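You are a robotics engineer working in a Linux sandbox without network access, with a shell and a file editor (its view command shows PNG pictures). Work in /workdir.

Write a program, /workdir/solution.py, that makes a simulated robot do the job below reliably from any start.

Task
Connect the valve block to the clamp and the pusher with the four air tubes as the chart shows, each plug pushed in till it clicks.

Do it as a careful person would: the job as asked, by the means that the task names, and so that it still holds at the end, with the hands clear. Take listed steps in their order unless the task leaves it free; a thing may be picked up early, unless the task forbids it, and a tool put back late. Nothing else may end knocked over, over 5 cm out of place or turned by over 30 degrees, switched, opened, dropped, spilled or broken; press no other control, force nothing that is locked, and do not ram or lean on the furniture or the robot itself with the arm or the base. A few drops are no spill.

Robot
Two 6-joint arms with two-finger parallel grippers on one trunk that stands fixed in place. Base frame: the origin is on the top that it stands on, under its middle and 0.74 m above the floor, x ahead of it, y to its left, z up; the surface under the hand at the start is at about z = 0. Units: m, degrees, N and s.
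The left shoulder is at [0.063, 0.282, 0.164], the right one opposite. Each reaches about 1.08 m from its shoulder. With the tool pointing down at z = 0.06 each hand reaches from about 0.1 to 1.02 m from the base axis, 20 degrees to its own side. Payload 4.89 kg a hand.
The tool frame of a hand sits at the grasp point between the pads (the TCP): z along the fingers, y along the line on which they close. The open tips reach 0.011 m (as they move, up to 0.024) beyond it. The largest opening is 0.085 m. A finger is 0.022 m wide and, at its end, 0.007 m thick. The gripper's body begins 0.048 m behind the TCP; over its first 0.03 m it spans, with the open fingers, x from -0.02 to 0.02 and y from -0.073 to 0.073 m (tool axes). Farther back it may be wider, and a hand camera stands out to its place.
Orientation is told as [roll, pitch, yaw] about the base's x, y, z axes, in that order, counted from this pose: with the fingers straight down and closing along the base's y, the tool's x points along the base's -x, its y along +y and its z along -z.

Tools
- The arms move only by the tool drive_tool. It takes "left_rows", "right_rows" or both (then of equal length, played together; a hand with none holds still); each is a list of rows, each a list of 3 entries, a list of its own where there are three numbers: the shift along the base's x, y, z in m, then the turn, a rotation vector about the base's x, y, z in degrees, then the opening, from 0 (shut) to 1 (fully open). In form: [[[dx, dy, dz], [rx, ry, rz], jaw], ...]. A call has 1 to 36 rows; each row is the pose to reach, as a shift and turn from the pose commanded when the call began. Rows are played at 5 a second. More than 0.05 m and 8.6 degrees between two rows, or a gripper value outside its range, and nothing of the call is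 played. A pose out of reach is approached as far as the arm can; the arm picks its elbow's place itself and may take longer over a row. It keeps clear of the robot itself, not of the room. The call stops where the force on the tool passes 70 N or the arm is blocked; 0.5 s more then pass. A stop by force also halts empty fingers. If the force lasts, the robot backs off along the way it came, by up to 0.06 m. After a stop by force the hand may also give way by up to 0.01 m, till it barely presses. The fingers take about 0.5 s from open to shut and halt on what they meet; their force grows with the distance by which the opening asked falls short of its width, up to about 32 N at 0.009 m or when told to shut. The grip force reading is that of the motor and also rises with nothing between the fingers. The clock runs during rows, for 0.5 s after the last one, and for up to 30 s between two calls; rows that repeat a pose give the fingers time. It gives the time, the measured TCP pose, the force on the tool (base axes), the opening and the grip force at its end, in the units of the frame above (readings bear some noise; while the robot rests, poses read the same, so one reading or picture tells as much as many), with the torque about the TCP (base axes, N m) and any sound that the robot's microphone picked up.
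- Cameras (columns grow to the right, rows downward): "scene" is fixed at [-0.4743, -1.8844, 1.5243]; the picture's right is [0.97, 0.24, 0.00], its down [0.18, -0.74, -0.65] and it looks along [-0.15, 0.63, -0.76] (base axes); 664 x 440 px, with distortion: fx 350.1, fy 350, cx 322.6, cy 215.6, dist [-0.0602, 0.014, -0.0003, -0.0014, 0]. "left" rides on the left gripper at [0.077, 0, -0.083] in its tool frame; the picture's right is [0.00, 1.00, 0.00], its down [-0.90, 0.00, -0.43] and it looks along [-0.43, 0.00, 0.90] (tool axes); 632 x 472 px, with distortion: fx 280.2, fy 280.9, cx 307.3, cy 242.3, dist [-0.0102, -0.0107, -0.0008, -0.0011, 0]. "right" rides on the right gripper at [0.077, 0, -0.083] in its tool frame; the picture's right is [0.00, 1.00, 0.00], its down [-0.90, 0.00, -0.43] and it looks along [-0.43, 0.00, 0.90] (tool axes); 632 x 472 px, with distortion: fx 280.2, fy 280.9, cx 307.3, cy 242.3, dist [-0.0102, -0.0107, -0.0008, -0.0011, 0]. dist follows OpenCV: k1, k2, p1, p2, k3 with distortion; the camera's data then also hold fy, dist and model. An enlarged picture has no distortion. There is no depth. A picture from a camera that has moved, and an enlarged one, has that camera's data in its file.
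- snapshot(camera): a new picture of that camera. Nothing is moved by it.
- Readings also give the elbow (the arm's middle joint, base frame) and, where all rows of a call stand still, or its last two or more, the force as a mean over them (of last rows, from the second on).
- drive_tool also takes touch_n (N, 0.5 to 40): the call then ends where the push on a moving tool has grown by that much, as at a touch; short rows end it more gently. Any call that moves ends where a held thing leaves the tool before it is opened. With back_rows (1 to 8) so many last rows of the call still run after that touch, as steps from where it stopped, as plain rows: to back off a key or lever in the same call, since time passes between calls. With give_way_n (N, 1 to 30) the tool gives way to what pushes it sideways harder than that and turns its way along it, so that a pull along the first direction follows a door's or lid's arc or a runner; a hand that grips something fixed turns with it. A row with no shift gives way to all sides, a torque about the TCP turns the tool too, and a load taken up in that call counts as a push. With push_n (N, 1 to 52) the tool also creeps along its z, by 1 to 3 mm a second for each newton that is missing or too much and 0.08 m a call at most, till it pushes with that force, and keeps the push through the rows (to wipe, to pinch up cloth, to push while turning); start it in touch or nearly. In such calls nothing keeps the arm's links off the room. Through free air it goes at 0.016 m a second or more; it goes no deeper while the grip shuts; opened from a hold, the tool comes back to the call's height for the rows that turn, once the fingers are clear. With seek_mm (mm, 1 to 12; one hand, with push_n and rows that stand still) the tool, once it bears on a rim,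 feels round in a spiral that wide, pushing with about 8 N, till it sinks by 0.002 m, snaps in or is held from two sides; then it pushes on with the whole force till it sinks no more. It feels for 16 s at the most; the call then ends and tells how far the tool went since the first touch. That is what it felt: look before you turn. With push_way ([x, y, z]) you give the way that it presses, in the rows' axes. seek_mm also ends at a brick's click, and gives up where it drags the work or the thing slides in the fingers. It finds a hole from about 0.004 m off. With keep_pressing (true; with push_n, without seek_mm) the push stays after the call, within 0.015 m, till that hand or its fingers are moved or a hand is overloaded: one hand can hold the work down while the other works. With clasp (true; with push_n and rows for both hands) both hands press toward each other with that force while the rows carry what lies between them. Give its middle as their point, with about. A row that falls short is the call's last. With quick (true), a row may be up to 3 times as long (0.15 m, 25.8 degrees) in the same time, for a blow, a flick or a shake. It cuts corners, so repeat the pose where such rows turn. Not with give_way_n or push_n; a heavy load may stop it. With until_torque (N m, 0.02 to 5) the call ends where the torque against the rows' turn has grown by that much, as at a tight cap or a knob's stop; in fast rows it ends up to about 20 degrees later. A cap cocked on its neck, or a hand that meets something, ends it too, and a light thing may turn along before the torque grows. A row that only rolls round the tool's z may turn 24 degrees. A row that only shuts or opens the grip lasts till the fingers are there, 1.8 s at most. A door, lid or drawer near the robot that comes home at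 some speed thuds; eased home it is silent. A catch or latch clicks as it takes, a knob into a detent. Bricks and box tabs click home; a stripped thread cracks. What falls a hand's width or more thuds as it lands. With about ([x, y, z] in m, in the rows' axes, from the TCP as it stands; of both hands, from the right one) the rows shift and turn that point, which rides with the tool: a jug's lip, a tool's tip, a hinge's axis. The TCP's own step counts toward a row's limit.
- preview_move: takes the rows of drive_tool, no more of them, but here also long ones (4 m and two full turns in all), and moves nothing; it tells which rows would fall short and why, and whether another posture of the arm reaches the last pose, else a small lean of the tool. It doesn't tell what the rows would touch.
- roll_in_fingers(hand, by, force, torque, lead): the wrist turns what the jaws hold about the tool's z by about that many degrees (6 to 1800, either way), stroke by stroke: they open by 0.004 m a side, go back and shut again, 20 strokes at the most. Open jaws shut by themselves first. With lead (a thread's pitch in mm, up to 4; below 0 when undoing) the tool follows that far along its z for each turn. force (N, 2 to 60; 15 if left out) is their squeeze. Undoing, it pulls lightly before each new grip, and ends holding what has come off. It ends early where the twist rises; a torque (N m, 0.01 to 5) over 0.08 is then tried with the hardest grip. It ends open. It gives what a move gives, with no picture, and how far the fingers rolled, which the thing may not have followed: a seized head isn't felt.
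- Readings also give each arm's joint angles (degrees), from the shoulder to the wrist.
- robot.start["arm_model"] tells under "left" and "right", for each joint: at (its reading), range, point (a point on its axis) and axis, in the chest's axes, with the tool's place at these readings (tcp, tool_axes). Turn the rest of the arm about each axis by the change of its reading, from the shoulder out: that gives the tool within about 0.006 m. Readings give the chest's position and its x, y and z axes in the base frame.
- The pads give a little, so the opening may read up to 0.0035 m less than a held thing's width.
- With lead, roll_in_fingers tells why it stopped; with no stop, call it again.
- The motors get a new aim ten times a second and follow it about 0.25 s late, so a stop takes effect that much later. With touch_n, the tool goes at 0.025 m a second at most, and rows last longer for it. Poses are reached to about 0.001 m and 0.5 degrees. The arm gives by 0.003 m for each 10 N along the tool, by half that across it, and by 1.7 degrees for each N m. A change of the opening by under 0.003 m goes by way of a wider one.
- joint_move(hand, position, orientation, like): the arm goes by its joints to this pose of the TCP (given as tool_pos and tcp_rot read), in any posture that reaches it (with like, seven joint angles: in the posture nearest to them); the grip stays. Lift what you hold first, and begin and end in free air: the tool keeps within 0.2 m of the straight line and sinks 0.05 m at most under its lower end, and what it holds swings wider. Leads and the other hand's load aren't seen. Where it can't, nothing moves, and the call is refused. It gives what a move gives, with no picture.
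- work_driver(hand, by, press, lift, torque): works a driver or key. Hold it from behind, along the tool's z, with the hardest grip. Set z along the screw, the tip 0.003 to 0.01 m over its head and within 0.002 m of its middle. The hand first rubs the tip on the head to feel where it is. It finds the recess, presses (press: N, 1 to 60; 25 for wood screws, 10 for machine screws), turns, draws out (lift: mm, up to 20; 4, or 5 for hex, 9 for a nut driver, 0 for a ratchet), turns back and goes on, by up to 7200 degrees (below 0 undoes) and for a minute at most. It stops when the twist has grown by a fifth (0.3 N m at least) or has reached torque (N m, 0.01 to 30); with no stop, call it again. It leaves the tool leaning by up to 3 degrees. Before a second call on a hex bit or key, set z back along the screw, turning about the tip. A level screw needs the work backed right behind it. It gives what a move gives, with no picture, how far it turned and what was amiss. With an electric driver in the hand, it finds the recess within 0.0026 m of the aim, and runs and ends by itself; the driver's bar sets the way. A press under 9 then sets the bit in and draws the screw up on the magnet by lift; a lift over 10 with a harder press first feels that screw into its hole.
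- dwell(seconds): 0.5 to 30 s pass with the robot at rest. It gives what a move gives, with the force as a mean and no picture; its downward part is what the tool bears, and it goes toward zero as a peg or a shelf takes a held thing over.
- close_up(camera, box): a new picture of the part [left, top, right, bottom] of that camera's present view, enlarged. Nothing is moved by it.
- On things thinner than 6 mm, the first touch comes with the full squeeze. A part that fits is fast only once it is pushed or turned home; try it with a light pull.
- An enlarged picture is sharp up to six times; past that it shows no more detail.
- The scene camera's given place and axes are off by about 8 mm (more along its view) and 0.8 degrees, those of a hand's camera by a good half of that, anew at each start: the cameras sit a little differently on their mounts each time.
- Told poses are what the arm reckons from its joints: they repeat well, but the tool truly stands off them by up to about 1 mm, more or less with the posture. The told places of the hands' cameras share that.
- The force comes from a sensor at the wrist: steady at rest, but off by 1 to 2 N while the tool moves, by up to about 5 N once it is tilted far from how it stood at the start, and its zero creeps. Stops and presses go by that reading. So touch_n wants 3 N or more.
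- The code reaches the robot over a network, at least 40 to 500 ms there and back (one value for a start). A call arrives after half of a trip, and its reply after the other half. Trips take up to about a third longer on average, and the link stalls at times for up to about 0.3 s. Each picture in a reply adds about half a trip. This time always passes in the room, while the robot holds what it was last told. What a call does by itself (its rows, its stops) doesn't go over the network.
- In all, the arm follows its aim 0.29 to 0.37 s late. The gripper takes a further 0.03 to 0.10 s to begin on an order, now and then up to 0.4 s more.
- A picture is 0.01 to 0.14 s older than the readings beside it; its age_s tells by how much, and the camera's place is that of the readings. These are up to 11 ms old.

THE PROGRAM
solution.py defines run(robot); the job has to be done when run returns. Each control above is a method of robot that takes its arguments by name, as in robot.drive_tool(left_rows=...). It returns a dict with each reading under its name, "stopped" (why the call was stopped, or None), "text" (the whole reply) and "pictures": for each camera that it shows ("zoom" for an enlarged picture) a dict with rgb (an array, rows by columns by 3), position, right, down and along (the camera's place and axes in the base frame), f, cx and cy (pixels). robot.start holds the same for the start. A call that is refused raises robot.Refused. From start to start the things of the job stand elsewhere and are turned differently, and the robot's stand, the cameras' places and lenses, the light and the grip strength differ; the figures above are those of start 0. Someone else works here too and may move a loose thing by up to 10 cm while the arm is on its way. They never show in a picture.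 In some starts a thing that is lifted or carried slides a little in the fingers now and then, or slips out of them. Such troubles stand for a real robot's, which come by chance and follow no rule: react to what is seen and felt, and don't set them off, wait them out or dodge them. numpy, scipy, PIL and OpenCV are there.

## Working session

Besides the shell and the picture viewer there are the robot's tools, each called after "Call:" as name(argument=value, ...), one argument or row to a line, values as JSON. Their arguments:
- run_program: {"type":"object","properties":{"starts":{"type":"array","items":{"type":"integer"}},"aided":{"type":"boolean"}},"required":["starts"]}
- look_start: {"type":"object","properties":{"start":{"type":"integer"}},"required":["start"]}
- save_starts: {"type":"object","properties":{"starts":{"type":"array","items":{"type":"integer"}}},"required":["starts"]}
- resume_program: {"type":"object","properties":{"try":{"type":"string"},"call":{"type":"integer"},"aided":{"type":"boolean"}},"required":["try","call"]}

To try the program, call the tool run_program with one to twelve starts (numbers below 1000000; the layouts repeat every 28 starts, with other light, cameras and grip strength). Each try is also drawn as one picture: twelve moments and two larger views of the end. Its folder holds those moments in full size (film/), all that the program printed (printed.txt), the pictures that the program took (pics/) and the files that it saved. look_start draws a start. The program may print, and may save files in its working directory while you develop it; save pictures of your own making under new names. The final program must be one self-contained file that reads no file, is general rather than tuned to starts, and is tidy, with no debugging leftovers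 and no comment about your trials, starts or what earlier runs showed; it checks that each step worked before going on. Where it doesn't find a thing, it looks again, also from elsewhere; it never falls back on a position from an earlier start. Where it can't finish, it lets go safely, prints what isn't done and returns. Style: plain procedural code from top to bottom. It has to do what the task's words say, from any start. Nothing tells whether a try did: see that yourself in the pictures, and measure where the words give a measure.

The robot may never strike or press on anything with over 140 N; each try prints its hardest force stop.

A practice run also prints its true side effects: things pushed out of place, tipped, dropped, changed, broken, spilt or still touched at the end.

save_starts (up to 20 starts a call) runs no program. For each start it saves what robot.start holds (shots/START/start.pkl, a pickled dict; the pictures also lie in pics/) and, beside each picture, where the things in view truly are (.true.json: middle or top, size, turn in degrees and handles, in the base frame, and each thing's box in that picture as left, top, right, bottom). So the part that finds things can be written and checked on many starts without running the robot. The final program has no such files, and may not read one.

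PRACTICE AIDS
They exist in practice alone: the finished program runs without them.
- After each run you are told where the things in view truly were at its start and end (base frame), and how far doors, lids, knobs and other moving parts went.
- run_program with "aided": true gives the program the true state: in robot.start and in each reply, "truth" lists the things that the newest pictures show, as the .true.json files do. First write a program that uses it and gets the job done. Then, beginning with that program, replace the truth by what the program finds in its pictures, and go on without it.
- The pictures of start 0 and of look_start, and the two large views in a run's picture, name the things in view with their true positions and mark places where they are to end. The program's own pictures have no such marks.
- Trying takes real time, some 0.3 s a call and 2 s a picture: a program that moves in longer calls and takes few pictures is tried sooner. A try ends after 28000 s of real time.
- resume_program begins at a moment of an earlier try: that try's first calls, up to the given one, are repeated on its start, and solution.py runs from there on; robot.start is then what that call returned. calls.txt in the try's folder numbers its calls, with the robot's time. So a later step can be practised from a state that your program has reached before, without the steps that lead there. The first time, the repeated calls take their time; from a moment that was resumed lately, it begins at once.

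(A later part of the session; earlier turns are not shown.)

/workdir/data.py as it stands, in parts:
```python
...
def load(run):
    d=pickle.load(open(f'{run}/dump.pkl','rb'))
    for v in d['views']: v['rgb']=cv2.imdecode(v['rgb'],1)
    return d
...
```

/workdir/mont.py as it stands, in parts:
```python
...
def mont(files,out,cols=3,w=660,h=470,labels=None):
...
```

View /workdir/tmp/a.png

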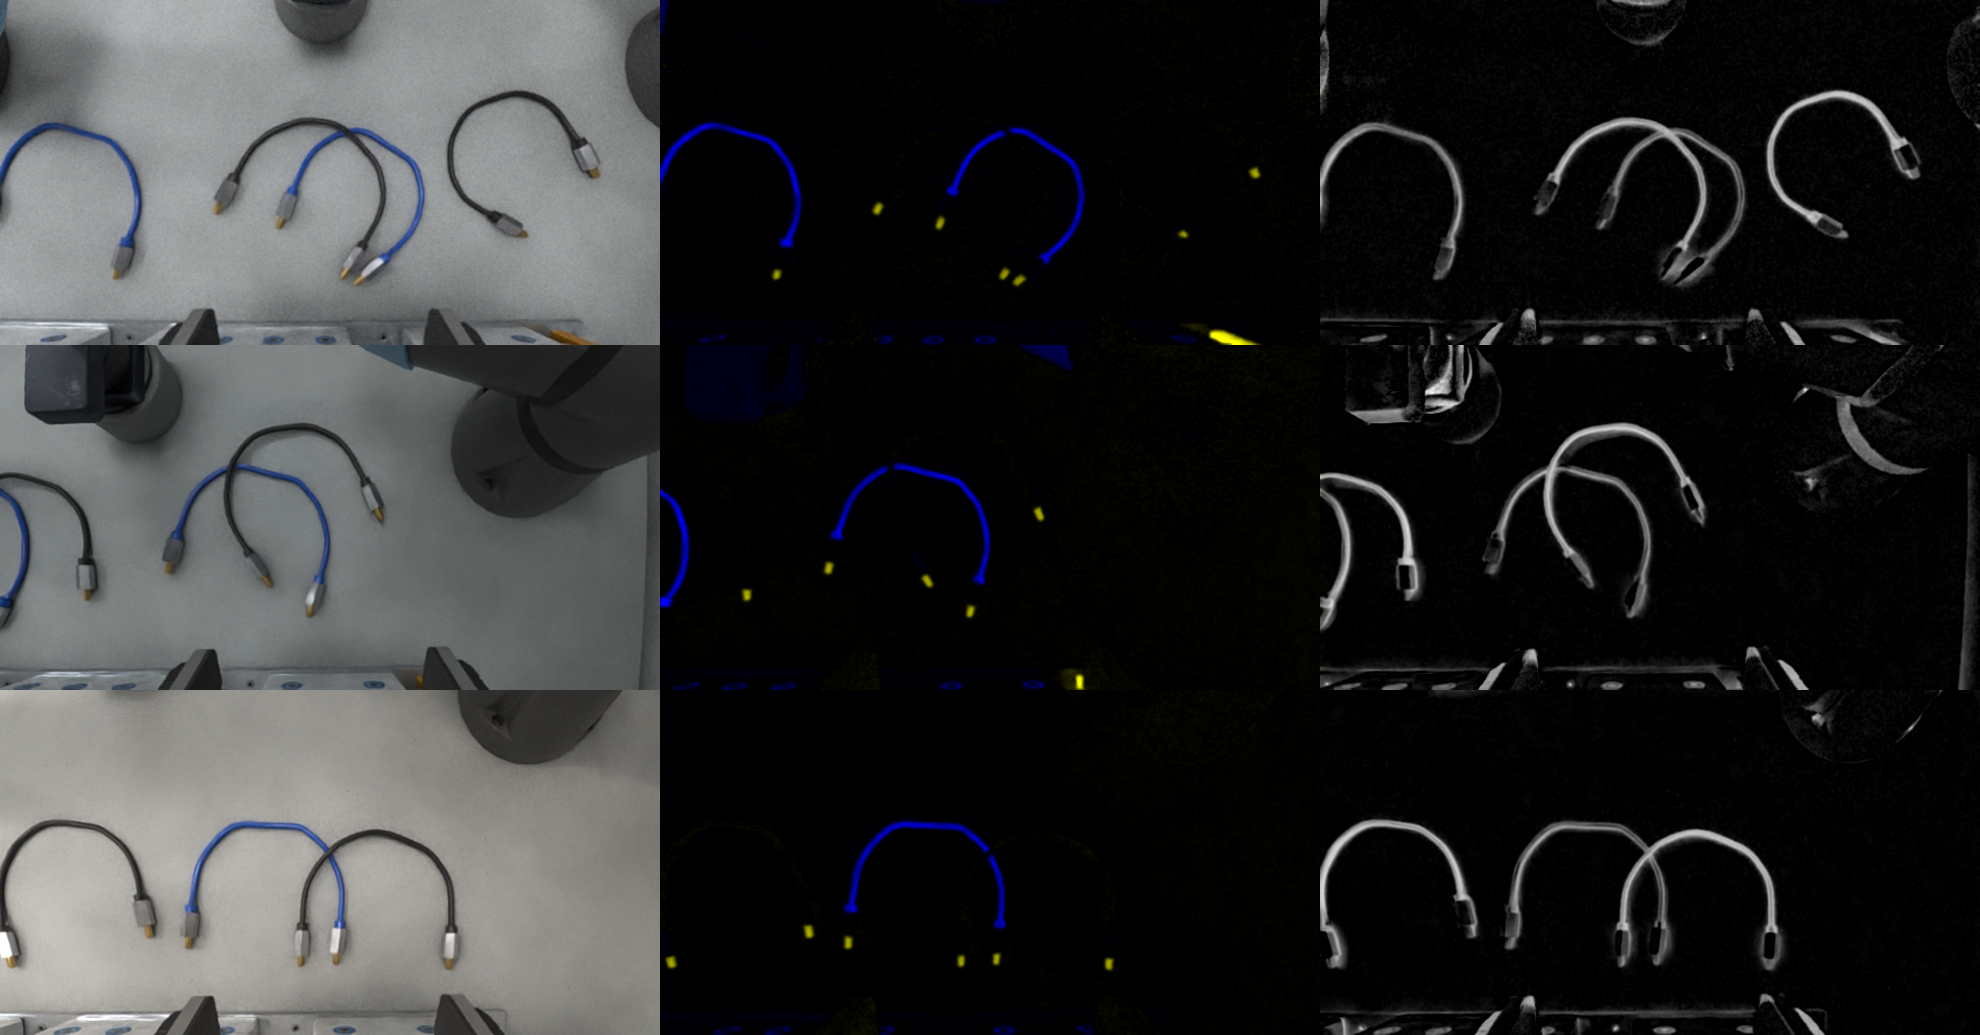

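```bash
cd /workdir && cat parts/p1_base.py && cat parts/dev.py parts/t_survey.py data.py
```

```text
"""Connects the valve block to the clamp and the pusher with four push-in air tubes."""
import cv2
import numpy as np
from scipy import ndimage
from scipy.optimize import least_squares
from scipy.spatial.transform import Rotation

# The tubing chart: valve port, colour of the tube, port at the cylinder.
CHART = [("1", "black", "CLAMP OPEN"), ("2", "blue", "CLAMP SHUT"),
         ("3", "blue", "PUSHER SHUT"), ("4", "black", "PUSHER OPEN")]

# The ports lie in one row on the fixture: metres to the left of its middle.
PORTS = {"CLAMP OPEN": 0.27, "CLAMP SHUT": 0.19, "1": 0.075, "2": 0.025,
         "3": -0.025, "4": -0.075, "PUSHER SHUT": -0.19, "PUSHER OPEN": -0.27}
PORT_Z = 0.05
RING_RADII = (0.0057, 0.0098)

# A plug, measured back from its tip: brass stem, hexagon, collar in the tube's colour.
STEM, HEX_END, PLUG_END = 0.012, 0.039, 0.047
STEM_RADIUS, HEX_RADIUS, COLLAR_RADIUS = 0.003, 0.0083, 0.0058
PLUG_Z = 0.0075

HANDS = ("left", "right")
SIDE = {"left": 1, "right": -1}
FULL_GAP = 0.085
FINGER_REACH = 0.024
ARM_ROOM = 0.535            # the arms' joints stay within this distance to either side
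TOOL_DOWN = np.diag([-1.0, 1.0, -1.0])
UP = np.array([0.0, 0.0, 1.0])


# ---------------------------------------------------------------- geometry

def turn(yaw=0.0, pitch=0.0, roll=0.0):
    """The hand's turn from pointing straight down, as a matrix."""
    return Rotation.from_euler("xyz", [roll, pitch, yaw], degrees=True).as_matrix()


def heading(yaw):
    return np.array([np.cos(np.radians(yaw)), np.sin(np.radians(yaw)), 0.0])


def yaw_of(vector):
    return float(np.degrees(np.arctan2(vector[1], vector[0])))


def wrap(degrees):
    return (degrees + 180.0) % 360.0 - 180.0


def unit(vector):
    return vector / np.linalg.norm(vector)


def posture(hand, position, rotation):
    """Elbow bend, wrist roll, elbow and wrist places for a tool pose; None if out of reach."""
    side = SIDE[hand]
    shoulder = np.array([0.06, 0.42 * side, 0.164])
    along = -rotation[:, 2]
    hub = np.asarray(position) - 0.242 * along - shoulder
    radius = np.hypot(hub[0], hub[1])
    if radius < 0.15:
        return None
    swing = yaw_of(hub) + side * np.degrees(np.arcsin(0.134 / radius))
    ahead, across = heading(swing), heading(swing + 90)
    link = unit(np.cross(along, across))
    wrist = hub - 0.1 * link * np.sign(link @ ahead)
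    out, up = wrist @ ahead, wrist[2]
    cosine = (out ** 2 + up ** 2 - 0.425 ** 2 - 0.392 ** 2) / (2 * 0.425 * 0.392)
    if abs(cosine) > 1:
        return None
    bend = np.arccos(cosine)
    rise = np.arctan2(up, out) + np.arctan2(0.392 * np.sin(bend), 0.425 + 0.392 * cosine)
    return {"bend": np.degrees(bend), "swing": swing, "across": across,
            "elbow": shoulder + 0.425 * (np.cos(rise) * ahead + np.sin(rise) * UP),
            "wrist": shoulder + out * ahead + up * UP}


def in_reach(hand, position, rotation):
    """Whether the arm reaches the pose without folding up or sticking out sideways."""
    arm = posture(hand, position, rotation)
    if arm is None or not 22 < arm["bend"] < 158:
        return False
    side = SIDE[hand]
    widest = max(side * arm["elbow"][1], side * arm["wrist"][1]) + 0.055
    return hand == "right" or widest < ARM_ROOM


# ---------------------------------------------------------------- moving

def take_reply(job, reply):
    job["readings"].update({k: v for k, v in reply.items() if k.startswith(HANDS)})


def tool_pose(job, hand):
    roll, pitch, yaw = job["readings"][hand + "_tcp_rot"]
    return np.array(job["readings"][hand + "_tool_pos"]), turn(yaw, pitch, roll)


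def force(job, hand):
    return np.array(job["readings"][hand + "_contact_force"])


def gap(job, hand):
    return job["readings"][hand + "_finger_gap"]


def rows_through(start, poses, jaw, step):
    """Rows that lead from the start pose through the poses in straight, even steps."""
    rows = []
    for (p0, r0), (p1, r1) in zip([start] + poses, poses):
        swing = Rotation.from_matrix(r1 @ r0.T).as_rotvec()
        count = int(max(1, np.ceil(np.linalg.norm(p1 - p0) / step), np.ceil(np.linalg.norm(swing) / 0.135)))
        for share in np.arange(1, count + 1) / count:
            rows.append((p0 + share * (p1 - p0), Rotation.from_rotvec(share * swing).as_matrix() @ r0, jaw))
    return rows


def as_steps(start, rows):
    return [[(p - start[0]).tolist(), Rotation.from_matrix(r @ start[1].T).as_rotvec(degrees=True).tolist(), jaw]
            for p, r, jaw in rows]


def move(job, hand, poses, opening=None, step=0.04, rest=1, **options):
    """Drives a hand through poses (position, rotation). Returns the last reply with all that was heard."""
    if opening is not None:
        job["jaw"][hand] = min(1.0, opening / FULL_GAP)
    poses = [(np.array(p, float), r) for p, r in poses]
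    rows = rows_through(job["aim"][hand], poses, job["jaw"][hand], step)
    rows += rows[-1:] * rest
    heard = ""
    while rows:
        batch, rows = rows[:36], rows[36:]
        reply = job["robot"].drive_tool(**{hand + "_rows": as_steps(job["aim"][hand], batch)}, **options)
        take_reply(job, reply)
        heard += str(reply.get("heard", ""))
        job["aim"][hand] = batch[-1][:2]
        strayed = np.linalg.norm(tool_pose(job, hand)[0] - batch[-1][0]) > 0.015
        if reply["stopped"] or strayed or "push_n" in options:
            job["aim"][hand] = tool_pose(job, hand)
            break
    return dict(reply, heard=heard)


def set_opening(job, hand, opening):
    return move(job, hand, [job["aim"][hand]], opening=opening, rest=4)


def arrived(job, hand, position, within=0.004):
    return np.linalg.norm(tool_pose(job, hand)[0] - position) < within


def is_clear(job, hand, poses):
    """Whether the robot can follow the poses without meeting itself."""
    if not all(in_reach(hand, p, r) for p, r in poses):
        return False
    rows = as_steps(job["aim"][hand], [(np.array(p), r, job["jaw"][hand]) for p, r in poses])
    return "fall short" not in job["robot"].preview_move(**{hand + "_rows": rows})["text"]


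def park(job, hand):
    """Takes a hand up and aside, out of the other one's way."""
    home = np.array([0.43, 0.36 * SIDE[hand], 0.50])
    position, rotation = job["aim"][hand]
    if np.linalg.norm(position - home) > 0.02:
        lifted = np.array([position[0], position[1], max(position[2], 0.14)])
        halfway = np.array([max(position[0], 0.40), position[1], max(position[2], 0.30)])
        move(job, hand, [(lifted, rotation), (halfway, turn()), (home, turn())], rest=0)


def other(hand):
    return "left" if hand == "right" else "right"


def travel(job, hand, position, rotation, opening=None):
    """Takes an empty hand to a pose by way of a safe height, with the other hand parked."""
    park(job, other(hand))
    here, facing = job["aim"][hand]
    position = np.array(position, float)
    poses = []
    if here[2] < 0.14 and np.linalg.norm((position - here)[:2]) > 0.03:
        poses.append((np.array([here[0], here[1], 0.14]), facing))
    if here[2] > 0.4:
        poses.append((np.array([0.41, (here[1] + position[1]) / 2, max(0.3, position[2])]), turn()))
    if position[2] < 0.14 and np.linalg.norm((position - here)[:2]) > 0.03:
        poses.append((np.array([position[0], position[1], 0.14]), rotation))
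    move(job, hand, poses + [(position, rotation)], opening=opening)
    return arrived(job, hand, position)


# ---------------------------------------------------------------- cameras

def view_of(picture, hand):
    """A picture with its lens, and its place as the robot tells it."""
    u, _, vt = np.linalg.svd(np.column_stack([picture["right"], picture["down"], picture["along"]]))
    return {"hand": hand, "rgb": np.asarray(picture["rgb"]),
            "told": (np.array(picture["position"], float), u @ vt),
            "lens": np.array([[picture["f"], 0, picture["cx"]],
                              [0, picture.get("fy", picture["f"]), picture["cy"]], [0, 0, 1.0]]),
            "dist": np.array(picture.get("dist", np.zeros(5)), float)}


def mounted(view, mount):
    """The view with its camera's place corrected by the mount's error (shift, turn)."""
    position, axes = view["told"]
    return dict(view, eye=position + axes @ mount[:3], axes=axes @ Rotation.from_rotvec(mount[3:]).as_matrix())


def look(job, hand, box=None):
    robot = job["robot"]
    reply = robot.snapshot(camera=hand) if box is None else robot.close_up(camera=hand, box=box)
    view = mounted(view_of(next(iter(reply["pictures"].values())), hand), job["mount"][hand])
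    return dict(view, tool=tool_pose(job, hand), gap=gap(job, hand))


def project(view, points):
    """Pixels of points in the base frame, for an array of any shape."""
    local = (np.asarray(points) - view["eye"]) @ view["axes"]
    depth = np.maximum(local[..., 2], 1e-3)
    x, y = np.clip(local[..., 0] / depth, -1.6, 1.6), np.clip(local[..., 1] / depth, -1.6, 1.6)
    k1, k2, p1, p2, k3 = view["dist"]
    r2 = x * x + y * y
    radial = 1 + r2 * (k1 + r2 * (k2 + r2 * k3))
    xd = x * radial + 2 * p1 * x * y + p2 * (r2 + 2 * x * x)
    yd = y * radial + p1 * (r2 + 2 * y * y) + 2 * p2 * x * y
    lens = view["lens"]
    return np.stack([lens[0, 0] * xd + lens[0, 2], lens[1, 1] * yd + lens[1, 2]], axis=-1)


def rays(view, pixels):
    flat = cv2.undistortPoints(np.asarray(pixels, float).reshape(-1, 1, 2), view["lens"], view["dist"])[:, 0]
    return np.column_stack([flat, np.ones(len(flat))]) @ view["axes"].T


def on_plane(view, pixels, point, normal=UP):
    """Where the pixels' rays meet a plane."""
    ways = rays(view, pixels)
    return view["eye"] + ways * (((point - view["eye"]) @ normal) / (ways @ normal))[:, None]


def sample(image, pixels, outside=0):
    """The image's values at an array of pixels."""
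    shape = pixels.shape[:-1]
    flat = pixels.reshape(-1, shape[-1], 2).astype(np.float32)
    values = cv2.remap(image, flat[..., 0], flat[..., 1], cv2.INTER_LINEAR,
                       borderMode=cv2.BORDER_CONSTANT, borderValue=(outside,) * 4)
    return values.reshape(shape + image.shape[2:])


def colours(view):
    """Brightness, blueness and brassiness of each pixel, free of the camera's colour cast."""
    rgb = cv2.GaussianBlur(view["rgb"].astype(np.float32), (0, 0), 0.6)
    light = rgb.mean(axis=2)
    plain = (light > 60) & (light < 235) & (np.ptp(rgb, axis=2) < 0.25 * light)
    grey = np.median(rgb[plain], axis=0) if plain.sum() > 500 else np.full(3, 128.0)
    red, green, blue = np.moveaxis(rgb / grey.astype(np.float32), 2, 0)
    light = (red + green + blue) / 3
    return {"light": light, "blue": (blue - red) / (light + 0.25),
            "brass": (0.6 * red + 0.4 * green - blue) / (light + 0.25)}


# ---------------------------------------------------------------- development only
import pickle, time
np.set_printoptions(precision=4, suppress=True, linewidth=170)
VIEWS = []
def debug(*a):
    print(*a)
_look = look
def look(job, hand, box=None):
    robot = job["robot"]
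    reply = robot.snapshot(camera=hand) if box is None else robot.close_up(camera=hand, box=box)
    view = mounted(view_of(next(iter(reply["pictures"].values())), hand), job["mount"][hand])
    view = dict(view, tool=tool_pose(job, hand), gap=gap(job, hand), truth=reply.get("truth"), n=len(VIEWS), box=box)
    import inspect
    view["by"] = inspect.stack()[1].function
    VIEWS.append(view)
    return view
def dump(job):
    small = [dict({k: x for k, x in v.items() if k != "tint"}, rgb=cv2.imencode(".png", v["rgb"])[1]) for v in VIEWS]
    pickle.dump(dict(views=small, job={k: v for k, v in job.items() if k != "robot"}), open("dump.pkl", "wb"))
def new_job(robot):
    job = {"robot": robot, "readings": {}, "jaw": {h: 1.0 for h in HANDS}, "mount": {h: np.zeros(6) for h in HANDS}, "fixture": {}}
    take_reply(job, robot.start)
    job["aim"] = {h: tool_pose(job, h) for h in HANDS}
    return job


def run(robot):
    job = new_job(robot)
    park(job, "left"); park(job, "right")
    fixture = search_fixture(job, "right")
    debug("guess", fixture, len(VIEWS))
    for hand in ("right", "left"):
        debug(calibrate(job, hand, fixture))
        fixture = job["fixture"][hand]
        for y in (0.0, 0.2):
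            travel(job, hand, [fixture[0] - 0.06, y * SIDE[hand], 0.22], turn(0, 22), FULL_GAP); look(job, hand)
    park(job, "left")
    dump(job)
import pickle,glob,cv2,numpy as np,os
def load(run):
    d=pickle.load(open(f'{run}/dump.pkl','rb'))
    for v in d['views']: v['rgb']=cv2.imdecode(v['rgb'],1)
    return d
def true_plugs(truth):
    out=[]
    for t in truth or []:
        if 'plug' in t['name']:
            a=np.radians(t['yaw']+90); ti=np.radians(t['tilt']); d=np.array([np.cos(a)*np.sin(ti),np.sin(a)*np.sin(ti),-np.cos(ti)])
            out.append(dict(colour=t['name'].split()[0],tip=np.array(t['centre'])+0.0235*d+[0,0,0.0004],yaw=(t['yaw']+270)%360-180,way=d,box=t.get('box')))
    return out
```

```bash
cd /workdir && cat parts/p2_ports.py && cat mont.py && ls && ls runs | tail -30
```

```text
# ---------------------------------------------------------------- the ports

def port_place(fixture, name):
    """A port's mouth, for a fixture given as (x, y, yaw of the way into the ports)."""
    return np.array([fixture[0], fixture[1], PORT_Z]) + PORTS[name] * heading(fixture[2] + 90)


def guess_fixture(view):
    """Finds the row of blue port rings in a picture. Returns the fixture, or None."""
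    blue = colours(view)["blue"]
    count, _, stats, middles = cv2.connectedComponentsWithStats((blue > 0.16).astype(np.uint8))
    if count < 6:
        return None
    spots = on_plane(view, middles[1:], PORT_Z * UP)
    scale = np.linalg.norm(spots - view["eye"], axis=1) / view["lens"][0, 0]
    width = stats[1:, 2:4].max(axis=1) * scale
    spots = spots[(width > 0.014) & (width < 0.036) & (stats[1:, 4] > 12)][:, :2]
    offsets = np.array(list(PORTS.values()))
    best = (4, None)
    for first in spots:
        for second in spots:
            way = first - second
            length = np.linalg.norm(way)
            if length < 0.09 or abs(wrap(yaw_of(way) - 90)) > 45:
                continue
            for high, low in zip(*np.nonzero(abs((offsets[:, None] - offsets) / length - 1) < 0.08)):
                stride = way / (offsets[high] - offsets[low])
                middle = first - offsets[high] * stride
                misses = np.linalg.norm(middle + offsets[:, None, None] * stride - spots, axis=2).min(axis=1)
                score = np.clip(1.3 - misses / 0.006, 0, 1).sum()
                if score > best[0]:
                    best = (score, np.array([middle[0], middle[1], yaw_of(way) - 90]))
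    return best[1]


def find_ring(view, tint, place, yaw, reach):
    """The pixel of a port ring's centre near its expected place; None unless it shows whole."""
    cell = 0.0004
    inner, outer = RING_RADII
    half = int((outer + 0.003) / cell)
    grid = np.arange(-half - int(reach / cell), half + int(reach / cell) + 1) * cell
    left = heading(yaw + 90)
    pixels = project(view, place + grid[None, :, None] * left + grid[:, None, None] * UP)
    patch = sample(tint["blue"], pixels)
    radius = np.hypot(*np.mgrid[-half:half + 1, -half:half + 1]) * cell
    ring = cv2.GaussianBlur(((radius > inner) & (radius < outer)).astype(np.float32), (0, 0), 2.0)
    match = cv2.matchTemplate(patch, ring, cv2.TM_CCOEFF_NORMED)
    row, column = np.unravel_index(np.argmax(match), match.shape)
    if match[row, column] < 0.75 or not (0 < row < len(match) - 1 and 0 < column < len(match) - 1):
        return None
    window = np.s_[row:row + 2 * half + 1, column:column + 2 * half + 1]
    light = sample(tint["light"], pixels)[window]
    around = light[(radius > outer + 0.001) & (radius < outer + 0.003)]
    if patch[window][ring > 0.8].mean() < 0.15 or around.min() < 0.5 * np.median(around):
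        return None
    shift = []
    for a, b, c in (match[row, column - 1:column + 2], match[row - 1:row + 2, column]):
        shift.append(0.5 * (a - c) / (a - 2 * b + c) * cell)
    return project(view, place + (grid[column + half] + shift[0]) * left + (grid[row + half] + shift[1]) * UP)


def sight_rings(view, fixture, reach):
    """The rings that a view shows from in front: (view, port, pixel) for each."""
    tint = colours(view)
    sightings = []
    for name in PORTS:
        place = port_place(fixture, name)
        if unit(place - view["eye"]) @ heading(fixture[2]) > 0.3:
            pixel = find_ring(view, tint, place, fixture[2], reach)
            if pixel is not None:
                sightings.append((view, name, pixel))
    return sightings


def fit_fixture(sightings, fixture, mount):
    """Fits the fixture's place and the camera mount's error to the ring sightings of one hand."""
    def misses(x):
        pixels = [project(mounted(view, x[3:]), port_place(x[:3], name)) - pixel for view, name, pixel in sightings]
        return np.concatenate(pixels + [x[3:6] * 0.2 / 0.006, x[6:] * 0.2 / 0.01])

    fit = least_squares(misses, np.r_[fixture, mount], loss="soft_l1", f_scale=0.4,
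                        x_scale=[0.001, 0.001, 0.1] + [0.001] * 3 + [0.002] * 3)
    return fit.x[:3], fit.x[3:], float(np.median(abs(fit.fun[:-6])))


def search_fixture(job, hand):
    """Looks over the bench from several places till the row of ports shows."""
    for x, y, z, pitch in [(0.24, -0.06, 0.23, -10), (0.24, 0.08, 0.2, -18), (0.26, -0.18, 0.2, -18),
                           (0.34, -0.05, 0.22, -15), (0.2, -0.08, 0.18, -5)]:
        travel(job, hand, [x, y, z], turn(0, pitch), opening=FULL_GAP)
        fixture = guess_fixture(look(job, hand))
        if fixture is not None:
            return fixture
    return None


def calibrate(job, hand, fixture):
    """Views the ports from several sides to learn both their place and how the camera sits."""
    sightings = []
    stations = [(0.0, 0.17, 0.19, 0, -12), (0.10, 0.14, 0.16, -35, -12), (-0.10, 0.14, 0.16, 35, -12),
                (0.0, 0.13, 0.125, 0, -25), (0.14, 0.13, 0.17, 5, 0), (-0.14, 0.13, 0.17, -5, 0),
                (0.0, 0.12, 0.16, -40, -10), (0.0, 0.12, 0.16, 40, -10),
                (0.2, 0.13, 0.16, -45, -10), (-0.2, 0.13, 0.16, 45, -10)]
    views = []
    for left, back, height, yaw, pitch in stations:
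        rotation = turn(fixture[2] + yaw, pitch)
        eye = np.array([fixture[0], fixture[1], PORT_Z + height]) + turn(fixture[2]) @ [-back, left, 0]
        position = eye - rotation @ [-0.077, 0, 0.083]
        position[2] = max(position[2], 0.155)
        if not is_clear(job, hand, [(position, rotation)]) or not travel(job, hand, position, rotation, FULL_GAP):
            continue
        views.append(look(job, hand))
        sightings += sight_rings(views[-1], fixture, 0.016)
        if len(sightings) >= 4:
            fixture, job["mount"][hand], _ = fit_fixture(sightings, fixture, job["mount"][hand])
        yaws = [yaw_of(view["tool"][1][:, 0]) for view in views]
        if len(views) >= 6 and np.ptp(yaws) > 60:
            break
    sightings = [s for view in views for s in sight_rings(mounted(view, job["mount"][hand]), fixture, 0.004)]
    if len(sightings) < 12:
        return False
    job["fixture"][hand], job["mount"][hand], miss = fit_fixture(sightings, fixture, job["mount"][hand])
    debug("calibrated", hand, len(views), len(sightings), job["fixture"][hand], job["mount"][hand], miss)
    return miss < 0.6


import sys, cv2, numpy as np
def mont(files,out,cols=3,w=660,h=470,labels=None):
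    rows=(len(files)+cols-1)//cols
    M=np.zeros((rows*h,cols*w,3),np.uint8)
    for i,f in enumerate(files):
        im=cv2.imread(f) if isinstance(f,str) else f
        s=min(w/im.shape[1],h/im.shape[0])
        im=cv2.resize(im,None,fx=s,fy=s,interpolation=cv2.INTER_AREA if s<1 else cv2.INTER_CUBIC)
        im=im[:h,:w]
        r,c=divmod(i,cols)
        M[r*h:r*h+im.shape[0],c*w:c*w+im.shape[1]]=im
        lab=labels[i] if labels else (f[-28:] if isinstance(f,str) else str(i))
        cv2.putText(M,lab,(c*w+3,r*h+14),0,0.45,(0,255,255),1)
    cv2.imwrite(out,M)
if __name__=='__main__':
    mont(sys.argv[3:],sys.argv[1],int(sys.argv[2]))
cam.py
data.py
kin.py
lib0.py
lib1.py
mont.py
parts
pics
runs
shots
solution.py
start0
tmp
002_start1
004_start0
005_start0
006_start0
007_start0
008_start0
008_start1
008_start10
008_start11
008_start2
008_start3
008_start4
008_start5
008_start6
008_start7
008_start8
008_start9
009_start0
010_start0
011_start1
011_start11
011_start12
011_start13
011_start14
011_start15
011_start16
011_start17
011_start18
011_start19
```

```bash
cd /workdir && cat > tmp/v1.py <<'E'
import sys; sys.path.insert(0,'.')
from data import *; from mont import mont
ims=[];labs=[]
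for s in (1,11,13):
    d=load(f'runs/011_start{s}')
    for v in d['views']:
        if v['by']=='run': ims.append(v['rgb'][:,:,::-1].copy()); labs.append(f"{s} {v['hand']} {v['n']}")
mont(ims,'tmp/m1.png',4,500,374,labs)
print(d['views'][-1]['truth'])
E
python3 tmp/v1.py
```

```text
[{'name': 'blue air tube', 'centre': [0.246, 0.131, 0.003], 'corners': [[0.22, 0.08, 0.003], [0.297, 0.045, 0.007], [0.315, 0.204, 0.007], [0.234, 0.187, 0.003]], 'top_z': 0.007}, {'name': 'blue tube plug', 'centre': [0.318, 0.043, 0.007], 'size': [0.017, 0.015, 0.047], 'yaw': -97.0, 'tilt': 90, 'foot_top_z': [0.0, 0.015]}, {'name': 'blue tube plug', 'centre': [0.336, 0.202, 0.007], 'size': [0.017, 0.015, 0.047], 'yaw': -97.0, 'tilt': 90, 'foot_top_z': [0.0, 0.015]}, {'name': 'blue air tube', 'centre': [0.246, -0.171, 0.003], 'corners': [[0.217, -0.122, 0.003], [0.238, -0.228, 0.003], [0.321, -0.236, 0.007], [0.289, -0.08, 0.007]], 'top_z': 0.007}, {'name': 'blue tube plug', 'centre': [0.342, -0.231, 0.007], 'size': [0.017, 0.015, 0.047], 'yaw': -78.0, 'tilt': 90, 'foot_top_z': [0.0, 0.015]}, {'name': 'blue tube plug', 'centre': [0.31, -0.076, 0.007], 'size': [0.017, 0.015, 0.047], 'yaw': -77.0, 'tilt': 90, 'foot_top_z': [0.0, 0.015]}, {'name': 'black air tube', 'centre': [0.212, 0.415, 0.003], 'corners': [[0.165, 0.39, 0.003], [0.213, 0.315, 0.007], [0.307, 0.445, 0.007], [0.235, 0.471, 0.003]], 'top_z': 0.007}, {'name': 'black tube plug', 'centre': [0.231, 0.303, 0.007], 'size': [0.017, 0.015, 0.047], 'yaw': -126.0, 'tilt': 90, 'foot_top_z': [0.0, 0.015]}, {'name': 'black tube plug', 'centre': [0.324, 0.433, 0.007], 'size': [0.017, 0.015, 0.047], 'yaw': -126.0, 'tilt': 90, 'foot_top_z': [0.0, 0.015]}, {'name': 'black air tube', 'centre': [0.236, -0.099, 0.006], 'corners': [[0.217, -0.042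, 0.004], [0.223, -0.154, 0.008], [0.303, -0.174, 0.008], [0.288, -0.014, 0.007]], 'top_z': 0.009}, {'name': 'black tube plug', 'centre': [0.324, -0.173, 0.008], 'size': [0.017, 0.015, 0.047], 'yaw': -86.0, 'tilt': 89, 'foot_top_z': [0.0, 0.015]}, {'name': 'black tube plug', 'centre': [0.309, -0.013, 0.007], 'size': [0.017, 0.015, 0.047], 'yaw': -85.0, 'tilt': 90, 'foot_top_z': [0.0, 0.015]}, {'name': 'tubing chart', 'centre': [0.645, -0.033, 0.133], 'size': [0.42, 0.193, 0.265], 'yaw': -95.0, 'tilt': 0, 'foot_top_z': [0.0, 0.265]}]
```

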